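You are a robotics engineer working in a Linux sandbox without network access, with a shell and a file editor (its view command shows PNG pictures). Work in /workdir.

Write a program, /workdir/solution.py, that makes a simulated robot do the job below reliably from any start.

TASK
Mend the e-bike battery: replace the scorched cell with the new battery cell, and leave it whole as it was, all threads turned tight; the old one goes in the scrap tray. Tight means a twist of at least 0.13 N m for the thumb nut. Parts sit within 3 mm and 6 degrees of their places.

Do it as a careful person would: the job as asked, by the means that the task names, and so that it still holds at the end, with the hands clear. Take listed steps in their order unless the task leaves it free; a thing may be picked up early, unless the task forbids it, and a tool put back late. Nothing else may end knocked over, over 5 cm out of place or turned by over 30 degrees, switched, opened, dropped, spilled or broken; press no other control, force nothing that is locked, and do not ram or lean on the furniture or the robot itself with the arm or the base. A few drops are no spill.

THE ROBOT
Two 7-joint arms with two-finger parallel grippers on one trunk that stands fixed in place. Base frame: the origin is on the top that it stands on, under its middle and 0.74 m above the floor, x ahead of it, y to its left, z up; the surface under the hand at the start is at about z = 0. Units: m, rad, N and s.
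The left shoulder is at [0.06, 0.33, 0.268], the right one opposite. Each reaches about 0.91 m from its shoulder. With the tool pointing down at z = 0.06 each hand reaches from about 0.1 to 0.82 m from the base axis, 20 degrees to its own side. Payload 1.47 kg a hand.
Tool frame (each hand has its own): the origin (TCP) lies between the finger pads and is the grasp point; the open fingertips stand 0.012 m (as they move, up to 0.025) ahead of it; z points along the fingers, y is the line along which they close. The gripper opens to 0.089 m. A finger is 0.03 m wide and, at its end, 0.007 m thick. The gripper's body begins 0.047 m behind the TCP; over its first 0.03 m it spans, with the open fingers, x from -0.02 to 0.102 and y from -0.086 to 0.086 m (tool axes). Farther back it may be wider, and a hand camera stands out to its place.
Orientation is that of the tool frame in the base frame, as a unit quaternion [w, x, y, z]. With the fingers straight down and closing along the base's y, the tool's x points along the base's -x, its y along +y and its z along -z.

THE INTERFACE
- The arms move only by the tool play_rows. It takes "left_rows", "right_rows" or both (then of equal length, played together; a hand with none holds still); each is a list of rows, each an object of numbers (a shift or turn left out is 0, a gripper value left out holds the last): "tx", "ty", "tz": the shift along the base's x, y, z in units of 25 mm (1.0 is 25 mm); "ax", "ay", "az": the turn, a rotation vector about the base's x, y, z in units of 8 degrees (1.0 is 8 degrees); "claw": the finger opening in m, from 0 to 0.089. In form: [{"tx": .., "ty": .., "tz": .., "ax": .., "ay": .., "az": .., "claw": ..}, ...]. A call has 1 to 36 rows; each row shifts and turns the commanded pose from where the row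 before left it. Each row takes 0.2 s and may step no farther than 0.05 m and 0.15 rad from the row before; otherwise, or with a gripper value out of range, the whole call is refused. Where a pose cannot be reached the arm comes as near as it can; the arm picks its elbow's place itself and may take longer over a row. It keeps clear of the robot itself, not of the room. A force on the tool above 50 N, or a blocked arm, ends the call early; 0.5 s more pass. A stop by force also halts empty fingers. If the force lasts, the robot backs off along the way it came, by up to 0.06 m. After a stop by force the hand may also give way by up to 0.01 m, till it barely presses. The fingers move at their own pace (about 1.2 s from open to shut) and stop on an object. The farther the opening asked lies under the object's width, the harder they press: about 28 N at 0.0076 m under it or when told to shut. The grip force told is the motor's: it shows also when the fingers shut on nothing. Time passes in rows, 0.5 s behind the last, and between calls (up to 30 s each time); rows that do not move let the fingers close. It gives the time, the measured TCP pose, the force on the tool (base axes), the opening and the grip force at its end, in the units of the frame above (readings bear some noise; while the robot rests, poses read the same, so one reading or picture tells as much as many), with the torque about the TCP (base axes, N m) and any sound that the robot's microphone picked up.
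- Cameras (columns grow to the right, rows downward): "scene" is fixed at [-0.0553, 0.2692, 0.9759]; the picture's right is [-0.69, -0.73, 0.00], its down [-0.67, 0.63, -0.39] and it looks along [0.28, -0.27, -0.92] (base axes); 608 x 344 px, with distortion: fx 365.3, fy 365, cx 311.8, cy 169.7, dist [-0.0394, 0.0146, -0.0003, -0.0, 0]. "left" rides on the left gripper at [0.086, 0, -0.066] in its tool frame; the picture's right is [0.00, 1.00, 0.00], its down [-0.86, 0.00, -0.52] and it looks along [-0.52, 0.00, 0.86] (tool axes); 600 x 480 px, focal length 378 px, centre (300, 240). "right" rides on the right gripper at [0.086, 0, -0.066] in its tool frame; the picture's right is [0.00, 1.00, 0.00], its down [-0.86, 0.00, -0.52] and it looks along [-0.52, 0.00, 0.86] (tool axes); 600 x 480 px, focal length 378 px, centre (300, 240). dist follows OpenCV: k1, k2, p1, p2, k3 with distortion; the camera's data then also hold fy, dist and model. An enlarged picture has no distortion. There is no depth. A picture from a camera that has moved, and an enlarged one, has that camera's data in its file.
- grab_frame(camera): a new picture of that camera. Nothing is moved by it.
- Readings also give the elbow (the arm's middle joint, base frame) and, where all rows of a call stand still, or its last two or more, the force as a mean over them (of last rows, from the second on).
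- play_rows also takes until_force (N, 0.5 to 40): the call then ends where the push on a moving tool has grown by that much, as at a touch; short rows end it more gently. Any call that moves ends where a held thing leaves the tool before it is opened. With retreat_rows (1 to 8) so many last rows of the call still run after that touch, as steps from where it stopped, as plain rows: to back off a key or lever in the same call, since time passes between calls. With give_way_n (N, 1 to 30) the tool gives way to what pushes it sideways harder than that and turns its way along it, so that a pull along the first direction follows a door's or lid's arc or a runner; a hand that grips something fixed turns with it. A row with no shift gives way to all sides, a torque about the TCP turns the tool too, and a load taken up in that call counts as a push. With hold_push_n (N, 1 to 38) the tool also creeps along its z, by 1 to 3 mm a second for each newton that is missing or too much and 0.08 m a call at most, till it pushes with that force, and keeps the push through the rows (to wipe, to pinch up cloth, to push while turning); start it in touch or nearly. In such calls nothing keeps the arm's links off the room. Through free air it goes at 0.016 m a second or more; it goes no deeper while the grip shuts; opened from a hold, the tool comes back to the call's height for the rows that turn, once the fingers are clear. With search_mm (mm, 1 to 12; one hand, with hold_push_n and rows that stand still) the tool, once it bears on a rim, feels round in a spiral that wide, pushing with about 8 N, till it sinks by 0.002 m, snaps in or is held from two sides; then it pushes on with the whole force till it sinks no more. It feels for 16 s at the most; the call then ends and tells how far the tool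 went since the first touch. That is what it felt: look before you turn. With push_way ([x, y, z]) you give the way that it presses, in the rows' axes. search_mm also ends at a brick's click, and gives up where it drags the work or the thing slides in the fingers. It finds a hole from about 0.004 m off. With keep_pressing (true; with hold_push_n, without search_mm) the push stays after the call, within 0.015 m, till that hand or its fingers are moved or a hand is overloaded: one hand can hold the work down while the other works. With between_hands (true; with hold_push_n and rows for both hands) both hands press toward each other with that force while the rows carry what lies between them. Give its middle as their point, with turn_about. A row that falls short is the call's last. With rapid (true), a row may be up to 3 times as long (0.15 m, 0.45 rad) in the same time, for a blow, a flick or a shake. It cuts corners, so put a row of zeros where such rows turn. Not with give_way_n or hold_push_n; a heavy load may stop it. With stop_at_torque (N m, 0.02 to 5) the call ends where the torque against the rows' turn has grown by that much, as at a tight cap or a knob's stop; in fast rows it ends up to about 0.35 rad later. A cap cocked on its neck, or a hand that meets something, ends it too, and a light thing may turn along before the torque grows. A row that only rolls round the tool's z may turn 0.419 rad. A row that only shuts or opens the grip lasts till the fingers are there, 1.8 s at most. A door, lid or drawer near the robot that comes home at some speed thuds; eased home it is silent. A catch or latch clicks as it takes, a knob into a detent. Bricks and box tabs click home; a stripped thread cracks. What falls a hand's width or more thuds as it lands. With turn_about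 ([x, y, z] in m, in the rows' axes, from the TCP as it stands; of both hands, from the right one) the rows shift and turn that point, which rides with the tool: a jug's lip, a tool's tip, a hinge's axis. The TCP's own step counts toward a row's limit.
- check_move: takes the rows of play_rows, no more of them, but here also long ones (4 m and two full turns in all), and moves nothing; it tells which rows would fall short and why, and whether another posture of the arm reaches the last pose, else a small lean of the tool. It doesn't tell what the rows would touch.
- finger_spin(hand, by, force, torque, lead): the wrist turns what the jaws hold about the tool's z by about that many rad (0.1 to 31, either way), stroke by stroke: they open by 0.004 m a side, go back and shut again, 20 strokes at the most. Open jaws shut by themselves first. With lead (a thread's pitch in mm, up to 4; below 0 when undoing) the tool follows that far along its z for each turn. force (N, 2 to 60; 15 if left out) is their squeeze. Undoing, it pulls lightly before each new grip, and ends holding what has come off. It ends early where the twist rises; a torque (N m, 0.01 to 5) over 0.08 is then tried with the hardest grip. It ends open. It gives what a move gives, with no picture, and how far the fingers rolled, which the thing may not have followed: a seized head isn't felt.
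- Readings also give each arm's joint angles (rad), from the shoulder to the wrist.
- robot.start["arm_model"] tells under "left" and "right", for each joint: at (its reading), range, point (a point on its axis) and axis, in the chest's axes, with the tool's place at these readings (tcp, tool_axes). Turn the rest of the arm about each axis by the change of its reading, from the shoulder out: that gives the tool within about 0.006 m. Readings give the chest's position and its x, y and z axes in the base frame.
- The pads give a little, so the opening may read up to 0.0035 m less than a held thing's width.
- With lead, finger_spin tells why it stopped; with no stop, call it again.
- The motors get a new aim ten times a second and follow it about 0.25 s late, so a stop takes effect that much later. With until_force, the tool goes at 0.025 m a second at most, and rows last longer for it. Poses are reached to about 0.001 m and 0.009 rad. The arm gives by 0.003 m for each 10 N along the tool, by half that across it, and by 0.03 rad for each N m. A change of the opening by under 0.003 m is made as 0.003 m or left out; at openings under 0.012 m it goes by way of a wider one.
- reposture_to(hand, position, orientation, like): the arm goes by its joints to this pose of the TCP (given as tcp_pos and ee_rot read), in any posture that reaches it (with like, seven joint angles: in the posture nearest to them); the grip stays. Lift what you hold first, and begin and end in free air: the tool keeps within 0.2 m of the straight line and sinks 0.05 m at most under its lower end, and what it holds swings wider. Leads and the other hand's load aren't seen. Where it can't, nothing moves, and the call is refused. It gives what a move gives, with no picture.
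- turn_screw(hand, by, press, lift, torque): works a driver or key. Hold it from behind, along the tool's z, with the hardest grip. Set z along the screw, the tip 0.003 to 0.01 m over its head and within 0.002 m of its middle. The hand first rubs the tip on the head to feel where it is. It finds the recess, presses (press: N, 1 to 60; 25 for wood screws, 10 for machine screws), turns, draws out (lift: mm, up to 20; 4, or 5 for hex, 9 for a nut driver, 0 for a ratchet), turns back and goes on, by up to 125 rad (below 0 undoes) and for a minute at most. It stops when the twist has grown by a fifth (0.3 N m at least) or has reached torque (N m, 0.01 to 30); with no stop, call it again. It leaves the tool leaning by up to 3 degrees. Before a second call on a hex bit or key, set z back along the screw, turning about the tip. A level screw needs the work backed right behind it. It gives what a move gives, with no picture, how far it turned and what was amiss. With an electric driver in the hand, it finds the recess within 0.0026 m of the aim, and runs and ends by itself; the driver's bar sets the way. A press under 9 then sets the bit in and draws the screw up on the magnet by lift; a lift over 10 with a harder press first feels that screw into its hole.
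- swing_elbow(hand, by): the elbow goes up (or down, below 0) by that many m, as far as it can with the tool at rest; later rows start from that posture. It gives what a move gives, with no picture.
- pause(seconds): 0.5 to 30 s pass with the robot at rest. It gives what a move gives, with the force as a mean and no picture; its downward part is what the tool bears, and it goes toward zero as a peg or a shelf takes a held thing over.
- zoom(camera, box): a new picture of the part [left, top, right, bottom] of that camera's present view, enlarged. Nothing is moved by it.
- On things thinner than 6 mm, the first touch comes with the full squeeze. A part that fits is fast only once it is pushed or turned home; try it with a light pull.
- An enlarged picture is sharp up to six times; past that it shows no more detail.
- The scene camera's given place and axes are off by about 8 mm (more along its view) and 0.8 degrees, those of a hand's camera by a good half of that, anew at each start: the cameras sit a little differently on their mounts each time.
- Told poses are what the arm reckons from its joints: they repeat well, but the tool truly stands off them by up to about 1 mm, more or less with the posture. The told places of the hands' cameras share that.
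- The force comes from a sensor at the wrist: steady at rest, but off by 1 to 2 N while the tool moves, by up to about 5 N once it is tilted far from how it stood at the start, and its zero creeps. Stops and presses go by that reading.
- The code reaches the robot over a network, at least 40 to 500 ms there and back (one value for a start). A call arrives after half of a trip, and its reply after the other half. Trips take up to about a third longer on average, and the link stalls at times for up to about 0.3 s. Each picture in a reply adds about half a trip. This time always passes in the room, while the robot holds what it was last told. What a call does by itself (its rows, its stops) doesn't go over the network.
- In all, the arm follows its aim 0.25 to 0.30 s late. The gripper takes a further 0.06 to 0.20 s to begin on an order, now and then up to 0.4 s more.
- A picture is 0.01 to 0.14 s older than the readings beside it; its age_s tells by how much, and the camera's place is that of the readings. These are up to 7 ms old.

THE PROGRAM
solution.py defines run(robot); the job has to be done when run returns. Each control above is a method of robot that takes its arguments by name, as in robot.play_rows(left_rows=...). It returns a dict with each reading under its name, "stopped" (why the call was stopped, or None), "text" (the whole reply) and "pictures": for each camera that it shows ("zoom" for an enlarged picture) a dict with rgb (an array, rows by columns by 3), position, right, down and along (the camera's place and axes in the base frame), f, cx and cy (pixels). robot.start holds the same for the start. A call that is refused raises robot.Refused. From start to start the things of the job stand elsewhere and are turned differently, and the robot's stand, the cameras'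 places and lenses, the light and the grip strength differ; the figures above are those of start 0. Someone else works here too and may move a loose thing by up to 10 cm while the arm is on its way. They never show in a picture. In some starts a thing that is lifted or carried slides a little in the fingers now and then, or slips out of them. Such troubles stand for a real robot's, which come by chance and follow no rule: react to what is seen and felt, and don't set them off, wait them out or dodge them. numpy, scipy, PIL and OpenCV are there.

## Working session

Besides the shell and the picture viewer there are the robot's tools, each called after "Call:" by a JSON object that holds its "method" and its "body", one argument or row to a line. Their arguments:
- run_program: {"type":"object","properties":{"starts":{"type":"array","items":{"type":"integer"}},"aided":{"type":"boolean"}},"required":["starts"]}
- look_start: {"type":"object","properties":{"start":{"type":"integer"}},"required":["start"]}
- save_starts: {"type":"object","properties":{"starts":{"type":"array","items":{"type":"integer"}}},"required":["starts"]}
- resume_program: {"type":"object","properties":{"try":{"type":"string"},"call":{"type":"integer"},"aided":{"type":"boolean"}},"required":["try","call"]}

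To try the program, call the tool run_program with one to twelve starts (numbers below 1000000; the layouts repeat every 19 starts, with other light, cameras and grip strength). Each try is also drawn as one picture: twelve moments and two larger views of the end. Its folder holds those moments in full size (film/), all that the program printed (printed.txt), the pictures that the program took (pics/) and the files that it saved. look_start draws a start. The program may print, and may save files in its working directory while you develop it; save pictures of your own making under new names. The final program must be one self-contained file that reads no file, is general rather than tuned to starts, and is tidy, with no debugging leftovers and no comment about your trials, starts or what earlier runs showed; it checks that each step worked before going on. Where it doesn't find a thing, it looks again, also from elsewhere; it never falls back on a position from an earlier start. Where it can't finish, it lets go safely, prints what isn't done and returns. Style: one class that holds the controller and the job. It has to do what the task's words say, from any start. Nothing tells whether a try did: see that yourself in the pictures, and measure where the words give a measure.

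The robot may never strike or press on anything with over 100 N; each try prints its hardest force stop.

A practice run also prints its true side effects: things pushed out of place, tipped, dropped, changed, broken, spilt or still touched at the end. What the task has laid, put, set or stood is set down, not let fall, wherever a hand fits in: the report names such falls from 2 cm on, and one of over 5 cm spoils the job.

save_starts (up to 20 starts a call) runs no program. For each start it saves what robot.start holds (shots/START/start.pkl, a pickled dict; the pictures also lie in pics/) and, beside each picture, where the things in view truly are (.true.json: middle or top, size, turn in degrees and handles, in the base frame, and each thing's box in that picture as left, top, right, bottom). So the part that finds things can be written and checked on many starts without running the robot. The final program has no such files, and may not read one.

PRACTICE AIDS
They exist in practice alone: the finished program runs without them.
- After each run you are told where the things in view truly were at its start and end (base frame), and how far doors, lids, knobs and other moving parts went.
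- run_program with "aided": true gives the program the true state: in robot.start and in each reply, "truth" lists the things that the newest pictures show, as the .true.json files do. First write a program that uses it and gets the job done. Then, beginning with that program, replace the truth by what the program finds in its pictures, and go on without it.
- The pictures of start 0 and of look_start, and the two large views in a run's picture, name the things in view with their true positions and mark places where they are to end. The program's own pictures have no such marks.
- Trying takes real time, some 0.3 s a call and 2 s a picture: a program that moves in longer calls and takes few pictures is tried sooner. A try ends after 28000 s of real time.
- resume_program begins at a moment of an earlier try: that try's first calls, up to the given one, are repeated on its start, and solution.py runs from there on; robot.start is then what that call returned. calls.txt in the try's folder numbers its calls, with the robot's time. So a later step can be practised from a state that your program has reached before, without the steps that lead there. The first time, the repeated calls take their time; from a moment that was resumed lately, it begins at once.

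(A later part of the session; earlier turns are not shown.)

```bash
cd /workdir && cat src/d_plan.py
```

```text
    # ---- Finding things ----

    def on_battery(self, place, margin=0.0):
        along, across = (place[:2] - self.battery[:2]) @ axes(self.battery)[:2, :2]
        return abs(along) < 0.16 + margin and abs(across) < 0.028 + margin

    def rests(self, name, near):
        """The ways in which a thing may lie around a place, each with a test of where that can be."""
        length, _, height = THINGS[name]['size']

        def on_table(place):
            taken = [other for key, other in self.places.items() if key != name and THINGS[key] is THINGS[name]]
            return not (self.battery is not None and self.on_battery(place)
                        or any(apart(place, other) < 0.012 for other in taken))

        if name in SEATS and (self.battery is None or self.on_battery(near, 0.05)):
            yield pose((*near[:2], SEATS[name][1]), near[3]), lambda place: self.battery is None or self.on_battery(place)
        yield pose((*near[:2], height / 2), near[3]), on_table
        if 'cell' in name:
            yield pose((*near[:2], length / 2), near[3], -90), on_table

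    def in_sight(self, name, place, views):
        """Whether nothing that is known to stand on the table hides a place from all of the views."""
        ground = self.ground((name,), 0)
        rays = (np.linspace(raised(place, THINGS[name]['size'][2] / 2)[:3], view['origin'], 80) for view in views)
        return any((ground[map_cells(ray[:, :2])] < np.maximum(ray[:, 2], 0.035)).all() for ray in rays)

    def spot(self, name, views, near, radius, least=0.55):
        """The pose of a thing within a radius of a place, if the views show it there."""
        long = THINGS[name]['size'][0] > 0.2
        for rest, possible in self.rests(name, near):
            starts = [start for start in self.candidates(name, views, rest, radius)
                      if possible(start) and (name not in self.places or self.in_sight(name, start, views))]
            fits = [self.fit(name, views, start, with_ends=long) for start in starts]
            for at, _ in fits[:3] if long and len(views) < 3 else ():
                along = [shifted(at, by * axes(at)[:, 0]) for by in np.arange(-0.1, 0.101, 0.005)]
                fits.append(self.fit(name, views, self.likeliest(name, views, along), with_ends=True))
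            place, share = max(fits, key=lambda fit: fit[1], default=(None, 0))
            if share >= least:
                return place
        return None

    def lookout(self, x, y, tilt):
        return pose((x, y, SAFE_HEIGHT), bearing([x, y] - self.posts[self.hand]) - 180, tilt)

    def find(self, name):
        """Update a thing's place: from where the hand is, else from the lookouts of both hands."""
        near = self.places.get(name, pose((0.3, 0.05, 0)))
        place = self.cell_in_seat(name) if 'cell' in name and name in self.seats and self.on_battery(near) else None
        if place is None and name in self.places:
            place = self.spot(name, [self.look()], near, 0.3 if name in self.lost else 0.14)
        views, first = [], self.hand
        for hand in sorted(LENS_PLACE, key=lambda hand: hand != first) if place is None else ():
            self.work_with(hand)
            for x, y, tilt in sorted(LOOKOUTS[hand] + MORE_LOOKOUTS[hand], key=lambda spot: apart(near, spot)):
                if place is None and self.approach([[self.lookout(x, y, tilt)]]):
                    views.append(self.look())
                    place = self.spot(name, views[-2:], near, 0.3 if name in self.places and len(views) < 4 else 0.8, 0.4)
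            if place is not None:
                break
        self.work_with(first)
        if place is None:
            raise RuntimeError(f'the {name} is nowhere to be seen')
        self.places[name] = place
        self.heights[self.footprint(name, place, 0.03) & (self.heights == WALL)] = 0

    def survey(self):
        """Look the table over with both hands, map it and find the battery, the tray and the new cell."""
        shots = [self.snapshot(hand, self.robot.start['pictures'][hand]) for hand in LENS_PLACE]
        self.work_with('right')
        for hand in ('left', 'right'):
            self.work_with(hand)
            self.move(THINGS['cover']['opening'])
            for lookout in LOOKOUTS[hand]:
                self.move(self.lookout(*lookout), step=0.045, slack=0.1)
                shots.append(self.grab())
            self.calibrate([shot for shot in shots if shot['hand'] == hand])
        views = [self.develop(shot) for shot in shots]
        table = np.zeros(MAP_SHAPE, np.uint8)
        cv2.fillConvexPoly(table, cv2.convexHull(cv2.findNonZero((self.heights == 0).astype(np.uint8))), 1)
        self.heights[(table == 0) & ((self.grid[..., 0] > 0.56) | (np.abs(self.grid[..., 1]) > 0.57))] = WALL
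        for post in ([0, 0], *self.posts.values()):
            around = np.linalg.norm(self.grid - post, axis=2) < 0.13
            self.heights[around] = np.minimum(self.heights[around], 0.03)
        for name in ('cover', 'tray', 'new cell'):
            place = self.spot(name, views, pose((0.3, 0.05, 0), -90), 0.8, 0.2)
            if place is None:
                self.find(name)
            else:
                self.places[name] = place
            self.heights[self.footprint(name, self.places[name], 0.02)] = 0
            if name == 'cover':
                self.set_battery(self.places[name])

    def set_battery(self, middle):
        self.battery = pose((*middle[:2], 0), middle[3])
        self.places.update({name: self.on_axis(*seat) for name, seat in FIXTURES.items()})

    def on_axis(self, along, height):
        return pose(placed(np.array([along, 0, height]), self.battery), self.battery[3])

    def inspect_row(self):
        """Look at the open row from the side. Gives the view and how much of a colour each cell shows at a height."""
        self.work_with('right')
        views = [self.on_axis(0, 0.19) + pose(side * out * axes(self.battery)[:, 1], -90 * side)
                 for out in (0.05, 0.01) for side in (1, -1)]
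        self.must(self.approach([view] for view in views), 'the cells cannot be looked at')
        view = self.look()
        side = np.sign((view['origin'] - self.battery[:3]) @ axes(self.battery)[:, 1])

        def share(colour, low, high):
            patch = box([(-0.003, 0.003), (side * 0.0102, side * 0.0102), (low, high)], 0.001)
            points = placed(patch + CELL_SITES[:, None, None] * [1, 0, 0], self.battery)
            return self.sample(self.mask(view, colour), self.project(view, points)).mean(axis=1)

        return view, share

    def cell_in_seat(self, name):
        """The pose of a cell if it stands at the scorched one's site; its red end tells how deep it sits."""
        seat = pose((*self.seats[name][:2], CELL_HEIGHT), self.battery[3])
        view, share = self.inspect_row()
        sunk = self.sunk(view, seat)
        if sunk is None or share(THINGS[name]['colour'], 0.04, 0.054)[self.site] < 0.4:
            return None
        return raised(seat, -sunk)

    # ---- Keeping clear ----

    def footprint(self, name, place, margin=0.0):
        corners = placed(block(np.add(THINGS[name]['size'], 2 * margin)), place)
        cells = ((corners[:, :2] - MAP_CORNER) / MAP_STEP).round().astype(np.int32)[:, ::-1]
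        return cv2.fillConvexPoly(np.zeros(MAP_SHAPE, np.uint8), cv2.convexHull(np.ascontiguousarray(cells)), 1) > 0

    def ground(self, ignore=(), margin=2):
        """How high whatever stands on the table reaches, with a margin of some map cells all round."""
        heights = self.heights.copy()
        for name, place in self.places.items():
            if name not in ignore:
                top = placed(block(THINGS[name]['size']), place)[:, 2].max()
                heights = np.maximum(heights, top * self.footprint(name, place))
        for post in ([0, 0], *self.posts.values()):
            heights[np.linalg.norm(self.grid - post, axis=2) < POST] = CLUTTER_TOP
        return ndimage.maximum_filter(heights, 2 * margin + 1)

    def parts_on_battery(self):
        return tuple(name for name, place in self.places.items() if self.on_battery(place))

    def hull(self, width):
        """Points of the hand and of what it holds, in the tool frame."""
        points = [filled(sum(hand_boxes(width), []))]
        if self.held:
            thing = THINGS[self.held['name']]
            load = block(np.add(thing['size'], 0 if thing['round'] else [0.01, 0.01, 0]), 0.012)
            points.append((placed(load, self.load_pose()) - self.aim[:3]) @ tool_axes(self.aim))
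        return np.concatenate(points)

    @staticmethod
    def floor(tool, hull, ground):
        """How low the TCP can go at a pose."""
        points = hull @ tool_axes(tool).T
        return (ground[map_cells(points[:, :2] + tool[:2])] - points[:, 2]).max()

    def within_reach(self, tool, spare=0.0):
        """A rough test of whether the wrist is neither too near to the shoulder nor too far, nor fully wound."""
        wrist = backed(tool, WRIST)[:3] - [*self.posts[self.hand], SHOULDER]
        return (np.hypot(*wrist[:2]) > 0.2 + spare and np.linalg.norm(wrist) < 0.73 - spare
                and abs(wrap(tool[3] - self.radial_yaw(tool))) < 178 - 600 * spare)

    def clear(self, path, hull, ground, gap):
        """Whether the hand stays in the arm's reach and a gap above the ground along a path."""
        tools = path[:1] + [tool for leg in zip(path, path[1:]) for tool in self.between(*leg, 0.015, 8)]
        return all(self.within_reach(tool) and tool[2] - self.floor(tool, hull, ground) >= gap for tool in reversed(tools))

    def travel_costs(self, hull, ground, tilt):
        """For each yaw and each node of a coarse map, the cost of getting there by a short, low way within reach."""
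        nodes, rim = self.grid[::NODE, ::NODE], 70
        padded, tolls = np.pad(ground, rim, 'edge'), []
        for yaw in YAWS:
            tool = pose((0, 0, 0), yaw, tilt)
            points = hull @ tool_axes(tool).T
            points = points[np.argsort(points[:, 2])]
            cells, lowest = np.unique((points[:, :2] / MAP_STEP / 2).round().astype(int) * 2 + rim, axis=0, return_index=True)
            floor = np.zeros(nodes.shape[:2], np.float32)
            for (i, j), z in zip(cells, points[lowest, 2]):
                np.maximum(floor, padded[i:i + MAP_SHAPE[0]:NODE, j:j + MAP_SHAPE[1]:NODE] - z, out=floor)
            climb = (np.maximum(floor + points[0, 2] - (0 if self.held else 0.1), 0) / 0.05) ** 2
            wrists = nodes + backed(tool, WRIST)[:2]
            x, y = np.moveaxis(wrists - self.posts[self.hand], -1, 0)
            cramped = np.min([np.linalg.norm(wrists - post, axis=2) for post in self.posts.values()], axis=0) < 0.23
            stretch = np.hypot(np.hypot(x, y), floor + 0.03 + backed(tool, WRIST)[2] - SHOULDER)
            tolls.append(1 + climb + 0.3 * ndimage.maximum_filter(climb, 3) + 30 * cramped
                         + 30 * (stretch > 0.7) + 300 * (np.abs(yaw - bearing((x, y)) + 180) > 170))
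        tolls, costs = np.array(tolls, np.float32), np.full(np.shape(tolls), np.inf, np.float32)
        costs[node_at(self.aim)] = 0
        for _ in range(100):
            costs = np.minimum(costs, ndimage.minimum_filter(costs, 3) + tolls)
        return costs

    def cheapest_way(self, goal, costs):
        """The smoothed chain of poses that leads from the hand to a goal at the least cost."""
        chain, home = [np.array(node_at(goal))], node_at(self.aim)
        while 0 < costs[tuple(chain[-1])] < np.inf:
            around = (chain[-1] + box([(-1, 1)] * 3).astype(int)).clip(0, np.subtract(costs.shape, 1))
            chain.append(around[np.argmin(costs[tuple(around.T)] + 0.01 * np.linalg.norm(around - home, axis=1))])
        chain = ndimage.uniform_filter1d(np.array(chain[::-1], float), 3, axis=0, mode='nearest')
        tilts = np.linspace(self.aim[4], goal[4], len(chain))
        return [self.aim, *(pose((*(MAP_CORNER + NODE * MAP_STEP * node[1:]), 0), np.interp(node[0], range(len(YAWS)), YAWS), tilt)
                            for node, tilt in zip(chain[1:-1], tilts[1:])), goal]

    def headroom(self):
        """The gap to keep under the hand and its load; a tall load may slide down in the fingers."""
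        return 0.032 if self.held and THINGS[self.held['name']]['size'][2] > 0.05 else 0.015

    def lifted(self, corners, hull, ground):
        """Poses a row apart through the corners of a way. A load rises late and sinks early, so it is carried low."""
        start, goal, legs = corners[0], corners[-1], np.diff(corners, axis=0)
        rows = np.maximum(np.linalg.norm(legs[:, :2], axis=1) / self.pace(), np.linalg.norm(legs[:, 3:], axis=1) / TURN)
        marks = np.r_[0, np.cumsum(rows + 1e-6)]
        samples = np.linspace(0, marks[-1], 2 * int(np.ceil(marks[-1])) + 1)
        tools = np.stack([np.interp(samples, marks, values) for values in np.transpose(corners)], 1)
        needs = ndimage.maximum_filter1d([self.floor(tool, hull, ground) + self.headroom() for tool in tools], 5)
        if not self.held:
            needs = np.maximum(needs, np.linspace(start[2], goal[2], len(needs))).clip(TRAVEL_HEIGHT * (apart(start, goal) > 0.02))
        needs[[0, -1]] = np.maximum(needs[[0, -1]], [start[2], goal[2]])
        tools[:, 2] = np.minimum(np.maximum.accumulate(needs), np.maximum.accumulate(needs[::-1])[::-1])
        return [*tools[::2], goal]

    def routes(self, goal, hull, ground, costs):
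        """Ways from the hand's pose to a goal. The straight one comes first unless it has to climb."""
        straight = self.lifted([self.aim, goal], hull, ground)
        level = max(tool[2] for tool in straight) < max(straight[0][2], straight[-2][2]) + 0.03
        if level:
            yield straight
        yield self.lifted(self.cheapest_way(goal, costs((self.aim[4] + goal[4]) // 10 * 5)), hull, ground)
        if not level:
            yield straight

    def reachable(self, path):
        """The robot's own word on a path: True, False, or None if its last pose is beyond the arm altogether."""
        rows = next(rows for rows in (self.rows(path, 0.05 * k, 20 * k) for k in range(1, 20)) if len(rows) <= 36)
        text = self.call('check_move', **{self.hand + '_rows': rows})['text']
        return None if 'no clear posture' in text else 'fall short' not in text

    def approach(self, works, ignore=(), opening=None):
        """Go to the start of the first work, a list of poses, that is clear and in reach, and give that work.

        The things named in ignore are no obstacle to the fingers at the work, which is tested at the given opening.
        On the way, the hand keeps above any place that the tray or the new cell may have been moved to.
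        """
        hull, ground = self.hull(self.sensed('grip_width')), self.ground()
        tests = ((self.hull(opening) if opening else hull, self.ground(ignore, 1), -0.001),
                 (filled(hand_boxes(0)[1]), self.ground((), 1), -0.001))
        wary = np.max([ground] + [THINGS[name]['size'][2] * self.footprint(name, place, 0.1) for name, place
                                  in self.places.items() if name in ('tray', 'new cell') and name not in ignore], axis=0)
        costs = functools.lru_cache(lambda tilt: self.travel_costs(hull, wary, tilt))
        for work in works:
            work = [shifted(tool, yaw=self.unwound(work[0])[3] - work[0][3]) for tool in work]
            if not all(self.clear(work, *test) for test in tests) or not self.clear(work[:1], hull, ground, 0.006):
                continue
            for way in self.routes(work[0], hull, wary, costs):
                path = way[:-2:len(way) // 16 + 1] + way[-2:] + work[1:]
                verdict = self.reachable(path)
                if verdict is not None and self.ease_elbow(path):
                    verdict = self.reachable(path)
                if verdict:
                    self.move(way[0], None, *way[1:-1], None, way[-1])
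                    return work
                if verdict is None:
                    break
        return None

    def make_room(self):
        """If the arm is hemmed in and cannot rise, shift it sideways to where it can."""
        hull, ground = self.hull(self.sensed('grip_width')), self.ground((), 0)
        for step in sorted(box([(-0.06, 0.06), (-0.06, 0.06), (0, 0)], 0.03), key=np.linalg.norm):
            aside = shifted(self.aim, step)
            if (not step.any() or self.clear([self.aim, aside], hull, ground, 0)) and self.reachable([aside, raised(aside, 0.05)]):
                self.move(aside, slack=0.1)
                return

    def free_places(self, name, tilt=0.0):
        """Places on the table to set a thing down at, best first: roomy, away from loose things and not far off."""
        thing, ground = THINGS[name], self.ground()
        length, width, height = np.ptp(placed(block(thing['size']), pose((0, 0, 0), 0, tilt)), axis=0)
        if 'nut' in name and self.on_battery(self.places['bar']):
            for lane in itertools.islice(self.free_places('bar'), 1):
                ground = np.maximum(ground, 0.01 * self.footprint('bar', lane, 0.02))
        loose = np.any([self.footprint(*entry) for entry in self.places.items() if not self.on_battery(entry[1])], axis=0)
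        if 'new cell' in self.places:
            loose[map_cells(np.linspace(self.places['new cell'][:2], self.battery[:2], 50))] = True
        room, leeway = (ndimage.distance_transform_edt(free) * MAP_STEP for free in (ground == 0, ~loose))
        merit = np.where(room > width / 2 + 0.015, ramp(room - width / 2, 0, 0.06) + 0.6 * ramp(leeway, 0, 0.15), -np.inf)
        spots = self.grid[::2, ::2].reshape(-1, 2)
        spots = spots[(np.abs(np.linalg.norm(spots - self.posts['right'], axis=1) - 0.45) < 0.16) & (spots[:, 0] > 0.1)
                      & (np.linalg.norm(spots - self.posts['left'], axis=1) > 0.23)]
        yaws = self.battery[3] + np.arange(-180, 180, 15)
        spines = np.linspace(-0.5, 0.5, 15)[:, None] * (length - width) * [[axes(pose((0, 0, 0), yaw))[:2, 0]] for yaw in yaws]
        wrists = spots[:, None] - self.posts[self.hand] + [
            backed(self.tool_for(pose((0, 0, 0), yaw, tilt)), WRIST)[:2] for yaw in yaws]
        wound = np.abs(wrap(yaws - self.held['twist'] - bearing(np.moveaxis(wrists, -1, 0)) + 180))
        askew = wound if thing['round'] else np.abs(yaws - self.battery[3])
        worth = (merit[map_cells(spots[:, None, None] + spines)].min(axis=2) - 9 * ramp(wound, 110, 170) - askew / 400
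                 - 9 * ramp(np.abs(np.linalg.norm(wrists, axis=2) - 0.45), 0.17, 0.23)
                 - 0.75 * sum(np.linalg.norm(spots - end[:2], axis=1) for end in (self.battery, self.aim))[:, None])
        hull, tried = filled(sum(hand_boxes(thing['opening']), [])), []
        for index in np.argsort(-worth, axis=None)[:(worth > -3).sum()]:
            place = pose((*spots[index // len(yaws)], height / 2), yaws[index % len(yaws)], tilt)
            grips = self.lying_grips(place, *LYING_GRIPS[0][:2]) if tilt else [[raised(place, thing['rise'] + thing['behind'])]]
            if (all(apart(place, other) > 0.04 or abs(wrap(place[3] - other[3])) > 40 for other in tried) and any(
                    self.floor(grip, hull, ground) < grip[2] and self.within_reach(grip, 0.03) for grip, in grips)):
                tried.append(place)
                yield place
```

```bash
cd /workdir && cat src/e_handle.py src/f_job.py
```

```text
    # ---- Handling ----

    @staticmethod
    def must(outcome, trouble):
        if outcome is None or outcome is False:
            raise RuntimeError(trouble)
        return outcome

    def upright_grips(self, name, tilts=(0,), asides=(0,)):
        """Grips on a thing that stands; aside draws the pads partly off it, to keep them from what is behind it.

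        A loose round thing is gripped twice, crosswise, where there is room; that centres it.
        """
        thing, place = THINGS[name], self.places[name]
        any_side = 'nut' in name or 'cell' in name and not self.on_battery(place)
        yaws = self.radial_yaw(place) + np.array(sorted(range(-165, 180, 15), key=abs)) if any_side else (
            place[3] + np.array([0, 180]))
        for aside, tilt in itertools.product(asides, tilts):
            for twist, yaw in itertools.product((90, -90, 0) if any_side and not tilt and not aside else (0,), yaws):
                grip = backed(pose(raised(place, thing['rise']), yaw, tilt), thing['behind'])
                if 'nut' in name:
                    grip[:3] = raised(place, finger_depth(0, tilt) - finger_depth(0, 0) + thing['behind'])[:3]
                grip = shifted(grip, (aside if tilt > 0 else -aside) * axes(pose(grip, yaw))[:, 0])
                yield [shifted(grip, yaw=-twist / 2), shifted(grip, yaw=twist / 2)] if twist else [grip]

    @staticmethod
    def lying_grips(place, ways, points):
        """Grips on a lying cell at points in its own frame, with the fingers just clear of the table."""
        place = pose(place, place[3] + 180 * (place[4] > 0), -90)
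        for (turn, tilt), point in itertools.product(ways, points):
            height = 0.005 + finger_depth(CELL['size'][2 if turn % 180 else 1], tilt)
            yield [pose((*placed(np.array(point), place)[:2], height), place[3] + turn, tilt)]

    def grip_works(self, name, choices):
        """Ways to take a thing: a viewpoint, a nearer one, the grips, the lift and the way out."""
        for grips in choices:
            first, last = grips[0], grips[-1]
            if any(apart(first, old) < 0.01 and abs(wrap(first[3] - old[3])) + abs(first[4] - old[4]) < 20 for old in self.spent):
                continue
            leaning = last[4] and not self.on_battery(self.places[name])
            lift = raised(last, 0.008 if leaning else 0.022)
            out = backed(lift, 0.05 if leaning else 0.01 * (THINGS[name]['size'][2] > 0.05))
            if THINGS[name]['round']:
                yield [backed(first, 0.08), backed(first, 0.04), *grips, lift, out]
                continue
            for up, ahead in ((0.11, 0.11), (0.16, 0.05), (0.2, 0)):
                yield [shifted(raised(first, up), ahead * axes(first)[:, 0]), raised(first, 0.11), *grips, lift, out]

    def sight(self, name, grips):
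        """Come up to a thing for one of the grips, looking twice on the way. Gives the work, aimed anew."""
        for _ in range(5):
            before = self.places[name]
            ignore = self.parts_on_battery() if self.on_battery(before) else (name,)
            work = self.approach(self.grip_works(name, grips()), ignore)
            if work is None or 'cell' in name and self.on_battery(before):
                return work
            viewpoint = self.aim
            self.find(name)
            change = self.places[name] - before
            self.must(bool(abs(change[4]) < 45), f'the {name} does not lie as it did')
            change[3:] *= [bool(before[4]) or not THINGS[name]['round'], 0]
            work = [tool + change for tool in work]
            if (np.abs(change[:3]).max() > 0.005 or abs(change[3]) > 2.5 or apart(self.aim, viewpoint) > 0.01
                    or not self.reachable(work[1:])):
                continue
            self.move(work[1])
            place, share = self.fit(name, [self.look()], self.places[name])
            if share > 0.4 and apart(place, self.places[name]) < 0.006:
                return work
        raise RuntimeError(f'the {name} does not stay in sight')

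    def squeeze(self, name):
        """Shut the fingers on a thing, and give way to it if it is fixed. Tells whether it is a nut on its rim."""
        widths = THINGS[name]['size'][1:] if self.places[name][4] or 'nut' in name else THINGS[name]['size'][1]
        self.move(0.0)
        self.must(bool(np.abs(self.sensed('grip_width') - widths).min() < 0.004), f'the fingers missed the {name}')
        if self.on_battery(self.places[name]):
            across = self.aim_axes[:, 1]
            self.move(shifted(self.aim, across * ((self.grab()['tcp'] - self.aim[:3]) @ across)))
        return 'nut' in name and self.sensed('grip_width') < 0.017

    def hold(self, name, opening, on_rim=False):
        """Note how the thing that the fingers are shut on sits in the hand. A twist means a grip by its ends."""
        place = self.places.pop(name)
        turn = wrap(place[3] - self.aim[3])
        twist = 90 * np.sign(turn) if place[4] and abs(abs(turn) - 90) < 45 else 0
        flipped = abs(turn) > 90 and not twist
        self.held = dict(name=name, offset=(place[:3] - self.aim[:3]) @ self.aim_axes * [1, 0, 1], twist=twist,
                         tilt=self.aim[4] - (-place[4] if flipped else place[4]), opening=opening,
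                         width=float(self.sensed('grip_width')), on_rim=on_rim)
        if flipped and name in self.seats and not THINGS[name]['round']:
            self.seats[name] = shifted(self.seats[name], yaw=180)

    def measure_load(self):
        """Look how the held thing sits in the hand; it may have slid."""
        name, view, place = self.held['name'], self.look(), self.load_pose()
        if name == 'cover':
            self.must(bool(abs(self.sag(view, place) - 0.002) < 0.006), 'the cover has slid in the fingers')
        elif name == 'bar':
            place, share = self.fit(name, [view], place, in_hand=True)
            self.must(bool(share > 0.5), f'the {name} sits askew in the hand')
        elif name == 'new cell':
            place = raised(place, -max((self.sunk(view, place) or 0) - 0.001, 0))
        self.held.update(offset=(place[:3] - self.aim[:3]) @ self.aim_axes * [1, 0, 1], tilt=self.aim[4] - place[4])

    def pick(self, name, grips, opening):
        """Take a thing and lift it a little. Tells whether the working hand found a way to it."""
        self.get_set(opening)
        work = self.sight(name, grips)
        if work is None:
            return False
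        _, _, first, *second, lift, out = work
        seated = self.on_battery(self.places[name])
        self.spent += [first] * (THINGS[name]['round'] and not seated)
        self.move(backed(first, 0.036))
        self.must(self.move(first, step=0.005, until_force=4), f'the fingers met something on the way to the {name}')
        on_rim = self.squeeze(name)
        for grip in second:
            self.move(opening, grip, turn=20)
            if self.squeeze(name):
                self.move(opening, first, turn=20)
                self.squeeze(name)
                on_rim, lift, out = True, pose(lift, first[3]), pose(out, first[3])
            self.places[name][:2] = self.aim[:2]
        self.hold(name, opening, on_rim)
        if seated and name not in self.seats:
            self.measure_load()
            self.seats[name] = self.load_pose()
        self.must(self.move(raised(self.aim, lift[2] - first[2]), step=0.005, until_force=38), f'the {name} is stuck')
        self.move(self.aim + out - lift, step=0.02)
        self.spent = []
        return True

    def fetch(self, name, tilt=0.0):
        """Take a thing with whichever hand and grip get at it, the plainest first."""
        thing = THINGS[name]
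        if self.places[name][4]:
            styles = [(lambda style=style: self.lying_grips(self.places[name], *style), opening)
                      for *style, opening in LYING_GRIPS]
        else:
            tilts = dict.fromkeys(lean for lean in (tilt, 0, -15, 15, 30, -30, 45, -45) if abs(lean) <= thing['lean'])
            grips = functools.partial(self.upright_grips, name, tilts, (0, 0.005, 0.009) if thing['round'] else (0,))
            styles = [(grips, thing['opening'])] + [(grips, 0.031)] * thing['round']
        for hand, style in itertools.product(('right', 'left'), styles):
            self.work_with(hand)
            if self.pick(name, *style):
                return
        self.spent = []
        raise RuntimeError(f'there is no way to the {name}')

    def let_go(self):
        """Open the fingers where they are and draw back."""
        name, opening = self.held['name'], self.held['opening']
        self.places[name], self.held = self.load_pose(), None
        self.places[name][4] = 90 * round(self.places[name][4] / 90) * ('cell' in name)
        self.move(opening)
        self.move(backed(self.aim, 0.08 if THINGS[name]['round'] else 0.11), slack=0.05)

    def put(self, places, ignore=()):
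        """Set the held thing down at the first of the places that the hand gets to. Tells whether there was one."""
        goals = (self.tool_for(place) for place in places)
        hover = self.headroom() + (0.025 if ignore else 0.005)
        works = ([raised(goal, hover), goal, backed(goal, 0.08), goal] for goal in goals)
        work = self.approach(works, ignore, self.held['opening'])
        if work is None:
            return False
        if self.touch_down(work[1]) > 0.003:
            self.touch_down(work[1], 8)
        self.let_go()
        return True

    def put_aside(self):
        """Set the held thing down on the table: upright, or a cell that was taken lying once more on its side."""
        name, lean = self.held['name'], self.held['tilt']
        tilts = [0] if -50 < lean < 95 and not self.held['twist'] else []
        if abs(lean) > 25:
            tilts.append(-90 * np.sign(lean))
        self.must(any(self.put(itertools.islice(self.free_places(name, tilt), 80)) for tilt in tilts),
                  f'there is no room for the {name}')
        self.find(name)

    def tip_over(self, quarters):
        """Turn the held nut over by quarter turns; for each it is set down with the hand leaning far back."""
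        name, lean = self.held['name'], TIPPED - self.held['tilt']
        places = (pose((*place[:2], 0.016), self.radial_yaw(place) + off, lean)
                  for place in itertools.islice(self.free_places(name), 40) for off in (90, -90, 120, -120, 60, -60))
        self.must(self.put(places), f'there is no room to turn the {name} over')
        yaw = self.aim[3]
        self.find(name)
        if quarters > 1 and self.pick(name, lambda: [[pose(raised(self.places[name], NUT['behind']), yaw)]], NUT['opening']):
            self.tip_over(quarters - 1)

    def seat(self, works, slack):
        """Lower the held part into its seat, feeling round for it if it stands higher than slack.

        Gives the work that was used, or None if the hand found no way to the seat.
        """
        name = self.held['name']
        work = self.approach(works, self.parts_on_battery(), self.held['opening'])
        if work is None:
            return None
        self.measure_load()
        goal = self.tool_for(pose(self.seats[name], work[0][3]))
        self.move(pose((*goal[:2], self.aim[2]), *goal[3:]))
        if self.touch_down(goal) > slack and self.touch_down(goal, 6) > slack:
            self.feel_for_hole()
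            if self.aim[2] - goal[2] > slack:
                self.move(pose((*self.aim[:2], work[0][2]), *self.aim[3:]), step=0.01)
                raise RuntimeError(f'the {name} does not go into its seat')
        return work

    def press_home(self):
        """Push the held cover down till it snaps in."""
        self.move(raised(self.aim, -0.03), step=0.003, slack=1, until_force=33)
        self.follow()
        self.must('snap' in self.reading['text'] or bool(self.load_pose()[2] < self.seats['cover'][2] + 0.0013),
                  'the cover does not snap in')

    def over_seat(self, yaw=None):
        """The poses of the hand with the held part just clear of the battery, and in its seat."""
        name = self.held['name']
        seat = self.seats[name] if yaw is None else pose(self.seats[name], yaw)
        goal = self.tool_for(seat)
        bottom = (0.078 if 'cell' in name else 0.099) + self.headroom()
        return [raised(goal, bottom - seat[2] + THINGS[name]['size'][2] / 2), goal]

    # ---- The thumb nuts ----

    def stroke_works(self, place):
        """Ways to turn a nut: down to it at one end of a range of yaws, round to the other end, and up again."""
        grip = pose(raised(place, NUT['behind']), self.radial_yaw(place))
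        for span, off in itertools.product((180, 120, 90, 60), sorted(range(-135, 136, 15), key=abs)):
            high, low = shifted(grip, yaw=off + span / 2), shifted(grip, yaw=off - span / 2)
            yield [raised(high, 0.03), high, low, raised(low, 0.03)]

    def stroke(self, start, end, **guard):
        """Take a new grip on a nut at one pose and turn it to another. Tells whether the turn ran to its end."""
        self.aim[2] += (self.sensed('tcp_pos')[2] - self.aim[2]) / 3
        self.move(0.028, pose(start, self.aim[3]), start, None, 0.0, *([] if guard else [end]), turn=23)
        self.must(bool(self.sensed('grip_width') > 0.017), 'the fingers missed the nut')
        return not guard or self.move(end, **guard)

    def unscrew(self, name):
        """Turn a nut off its stud and end holding it."""
        self.work_with('right')
        self.get_set(NUT['opening'])
        _, high, low, _ = self.must(self.approach(self.stroke_works(self.places[name]), self.parts_on_battery()),
                                    f'there is no way to the {name}')
        self.look()
        self.move(pose((*self.places[name][:2], self.aim[2]), high[3]))
        self.must(self.move(pose((*self.aim[:2], high[2]), high[3]), step=0.005, until_force=4),
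                  f'the fingers met something on the way to the {name}')
        self.squeeze(name)
        self.move(0.03, pose(self.aim, max(high[3] - 90, low[3])), turn=23)
        self.squeeze(name)
        loosened, self.seats[name] = name in self.seats, pose((*self.aim[:2], SEATS[name][1]))
        span, grip = high[3] - low[3], pose((*self.aim[:2], high[2]), low[3])
        rise = THREAD_PITCH * span / 360
        for count in range(int(2 * THREAD_LENGTH / rise)):
            self.stroke(raised(grip, count * rise), shifted(grip, (0, 0, (count + 1) * rise), span))
            if (loosened or count * rise > 0.85 * THREAD_LENGTH) and self.comes_off():
                self.places[name] = raised(self.aim, -NUT['behind'])
                self.hold(name, NUT['opening'])
                self.move(raised(self.aim, 0.02), step=0.005)
                return
        raise RuntimeError(f'the {name} does not come off')

    def comes_off(self):
        """Pull lightly at the gripped nut and tell whether it follows."""
        start, height, force = self.aim.copy(), self.sensed('tcp_pos')[2], self.sensed('force')[2]
        self.move(raised(start, 0.004), None, None, slack=0.01)
        if self.sensed('tcp_pos')[2] - height > 0.0025 and self.sensed('force')[2] - force > -2.5:
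            return True
        self.move(start)
        return False

    def screw_on(self, name):
        """Set the held nut on its stud, run it down and turn it tight. Tells whether it was done.

        A nut that is upside down finds no thread and drops over the stud; it is lifted off and turned over.
        """
        work = None if abs(self.held['tilt']) > 5 else self.seat(self.stroke_works(self.seats[name]), THREAD_LENGTH + 0.0025)
        if work is None:
            return False
        if self.load_pose()[2] < self.seats[name][2] + 0.002:
            self.move(raised(self.aim, 0.025), step=0.005)
            self.tip_over(2)
            return False
        self.places[name], self.held = self.seats[name], None
        self.run_down(name, *work[1:3], self.aim[2] - 0.0008)
        return True

    def run_down(self, name, high, low, height):
        span, seated = high[3] - low[3], high[2]
        fall, torques = THREAD_PITCH * span / 360, [0.24, 0.24, 0.21, 0.18]
        for _ in range(int(2 * THREAD_LENGTH / fall)):
            start, end = raised(high, height - seated), raised(low, max(height - fall - seated, 0))
            height = end[2]
            if self.stroke(start, end, turn=23, stop_at_torque=0.1):
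                continue
            if not self.stroke(pose(end, high[3]), pose(end, high[3] - 60), turn=1.7, stop_at_torque=torques[0]):
                self.move(NUT['opening'], high, raised(high, 0.03), turn=15)
                return
            torques = torques[1:] or torques
        raise RuntimeError(f'the {name} does not get tight')

    # ---- The job ----

    def take_off(self, name):
        """Take the cover, a nut or the bar off the battery and set it down on the table."""
        if name not in self.places:
            self.places[name] = self.on_axis(*SEATS[name])
        if self.on_battery(self.places[name], 0.03):
            if 'nut' in name and apart(self.places[name], self.on_axis(*SEATS[name])) < 0.006:
                self.unscrew(name)
            else:
                self.fetch(name)
            self.put_aside()

    def open_cover(self):
        self.take_off('cover')
        self.set_battery(self.seats['cover'])
        self.places.update({name: self.on_axis(*SEATS[name]) for name in ('bar', 'first nut', 'second nut')})

    def bring(self, name, deliver, tilt=0.0):
        """Take a thing and deliver it. Till the grip suits that, set it down on the table and take it anew."""
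        for _ in range(4):
            self.fetch(name, tilt)
            if self.held['on_rim']:
                self.tip_over(1)
            elif abs(self.held['tilt']) < 50 and not self.held['twist'] and deliver():
                return
            if self.held:
                self.put_aside()
        raise RuntimeError(f'the {name} cannot be brought to its place')

    def find_old_cell(self):
        first, second = self.seats['first nut'], self.seats['second nut']
        self.set_battery(pose((first + second) / 2, bearing(first - second)))
        share = self.inspect_row()[1]
        green, brown = share('green', 0.036, 0.054), share('brown', 0.036, 0.054)
        self.site = np.argmax(brown - green)
        self.must(bool(green[self.site] < 0.4), 'no cell looks scorched')
        self.must(bool(share('red', 0.066, 0.073)[self.site] > 0.4), 'the new cell would have to go in upside down')
        self.places['old cell'] = self.on_axis(CELL_SITES[self.site], CELL_HEIGHT)

    def scrap_old_cell(self):
        self.find_tray()
        if apart(self.places['old cell'], self.places['tray']) > 0.04:
            spare = apart(self.places['tray'], self.posts['right']) + 0.02 - 0.235
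            tilt = 0 if spare > 0 else np.degrees(np.arcsin(max(spare / WRIST, -0.5))) - 3
            self.bring('old cell', lambda: self.put(self.tray_places(), ('tray',)), tilt)
            before = self.places['tray']
            self.find_tray()
            if apart(before, self.places['tray']) > 0.012:
                self.find('old cell')
                self.must(bool(apart(self.places['old cell'], self.places['tray']) < 0.04), 'the tray was moved')

    def find_tray(self):
        self.work_with('right')
        self.move(WIDE)
        tray = self.places['tray']
        away = pose((*(tray[:2] - self.posts['right']), 0)) / apart(tray, self.posts['right'])
        self.approach([pose((*(tray + out * away)[:2], 0.2), self.radial_yaw(tray) + off, tilt)]
                      for out, tilt, off in itertools.product((0, 0.06, 0.12), (0, -15), (0, 45, -45)))
        self.find('tray')

    def tray_places(self):
        tray = self.places['tray']
        away = (tray[:2] - self.posts['right']) / apart(tray, self.posts['right'])
        for out, off in itertools.product((0, 0.012, 0.022), sorted(range(-180, 180, 30), key=abs)):
            yield pose((*(tray[:2] + out * away), TRAY_FLOOR + CELL['size'][2] / 2), self.radial_yaw(tray) + off)

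    def fit_new_cell(self):
        name = 'new cell'
        self.seats[name] = self.seats['old cell']
        if not self.on_battery(self.places[name]) or self.places[name][2] > CELL_HEIGHT + 0.007:
            self.bring(name, lambda: self.seat((self.over_seat(self.battery[3] + flip) for flip in (0, 180)), 0.008))
            self.let_go()
        self.find(name)
        self.must(bool(self.on_battery(self.places[name]) and self.places[name][2] < CELL_HEIGHT + 0.007),
                  'the new cell is not in its seat')

    def put_on(self, name):
        if 'nut' in name:
            self.bring(name, lambda: self.screw_on(name))
            return
        self.bring(name, lambda: self.seat([self.over_seat()], 0.0045 if name == 'cover' else 0.003))
        if name == 'cover':
            self.press_home()
        self.let_go()

    def recover(self):
        """After a setback: set down what is held, or open the fingers and draw back. Look for what was lost."""
        if self.held:
            self.make_room()
            self.put_aside()
        else:
            self.move(min(max(0.04, float(self.sensed('grip_width')) + 0.01), WIDE), slack=0.1)
            self.move(backed(self.aim, np.clip(0.16 - self.aim[2], 0, 0.08)), slack=0.1)
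            self.make_room()
        while self.lost:
            self.find(self.lost[-1])
            self.lost.pop()

    def give_up(self):
        """Let go safely: at a free place or, failing that, on whatever is under the hand."""
        if self.held and self.attempt(self.put_aside, 1) and self.held:
            self.move(raised(self.aim, -self.aim[2]), step=0.005, slack=1, until_force=5)
            self.let_go()
        self.stand_ready()

    def attempt(self, step, tries=5):
        """Do a step, recovering from setbacks. Gives the last trouble if it does not work."""
        last = None
        for _ in range(tries):
            try:
                if last:
                    self.recover()
                step()
                return None
            except RuntimeError as trouble:
                last = trouble
        return last

    def run(self):
        steps = [('look the table over', self.survey), ('take the cover off', self.open_cover),
                 *((f'take the {name} off', lambda name=name: self.take_off(name))
                   for name in ('first nut', 'second nut', 'bar')),
                 ('find the scorched cell', self.find_old_cell),
                 ('put the scorched cell in the scrap tray', self.scrap_old_cell),
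                 ('fit the new cell', self.fit_new_cell),
                 *((f'put the {name} back on', lambda name=name: self.put_on(name))
                   for name in ('bar', 'second nut', 'first nut', 'cover'))]
        for done, (title, step) in enumerate(steps):
            trouble = self.attempt(step)
            if trouble:
                self.attempt(self.give_up, 2)
                print(f'Stopped because {trouble}. Not done:', '; '.join(title for title, _ in steps[done:]))
                return
        self.attempt(self.stand_ready, 2)
        print('The battery is mended.')


def run(robot):
    BatteryMender(robot).run()
```

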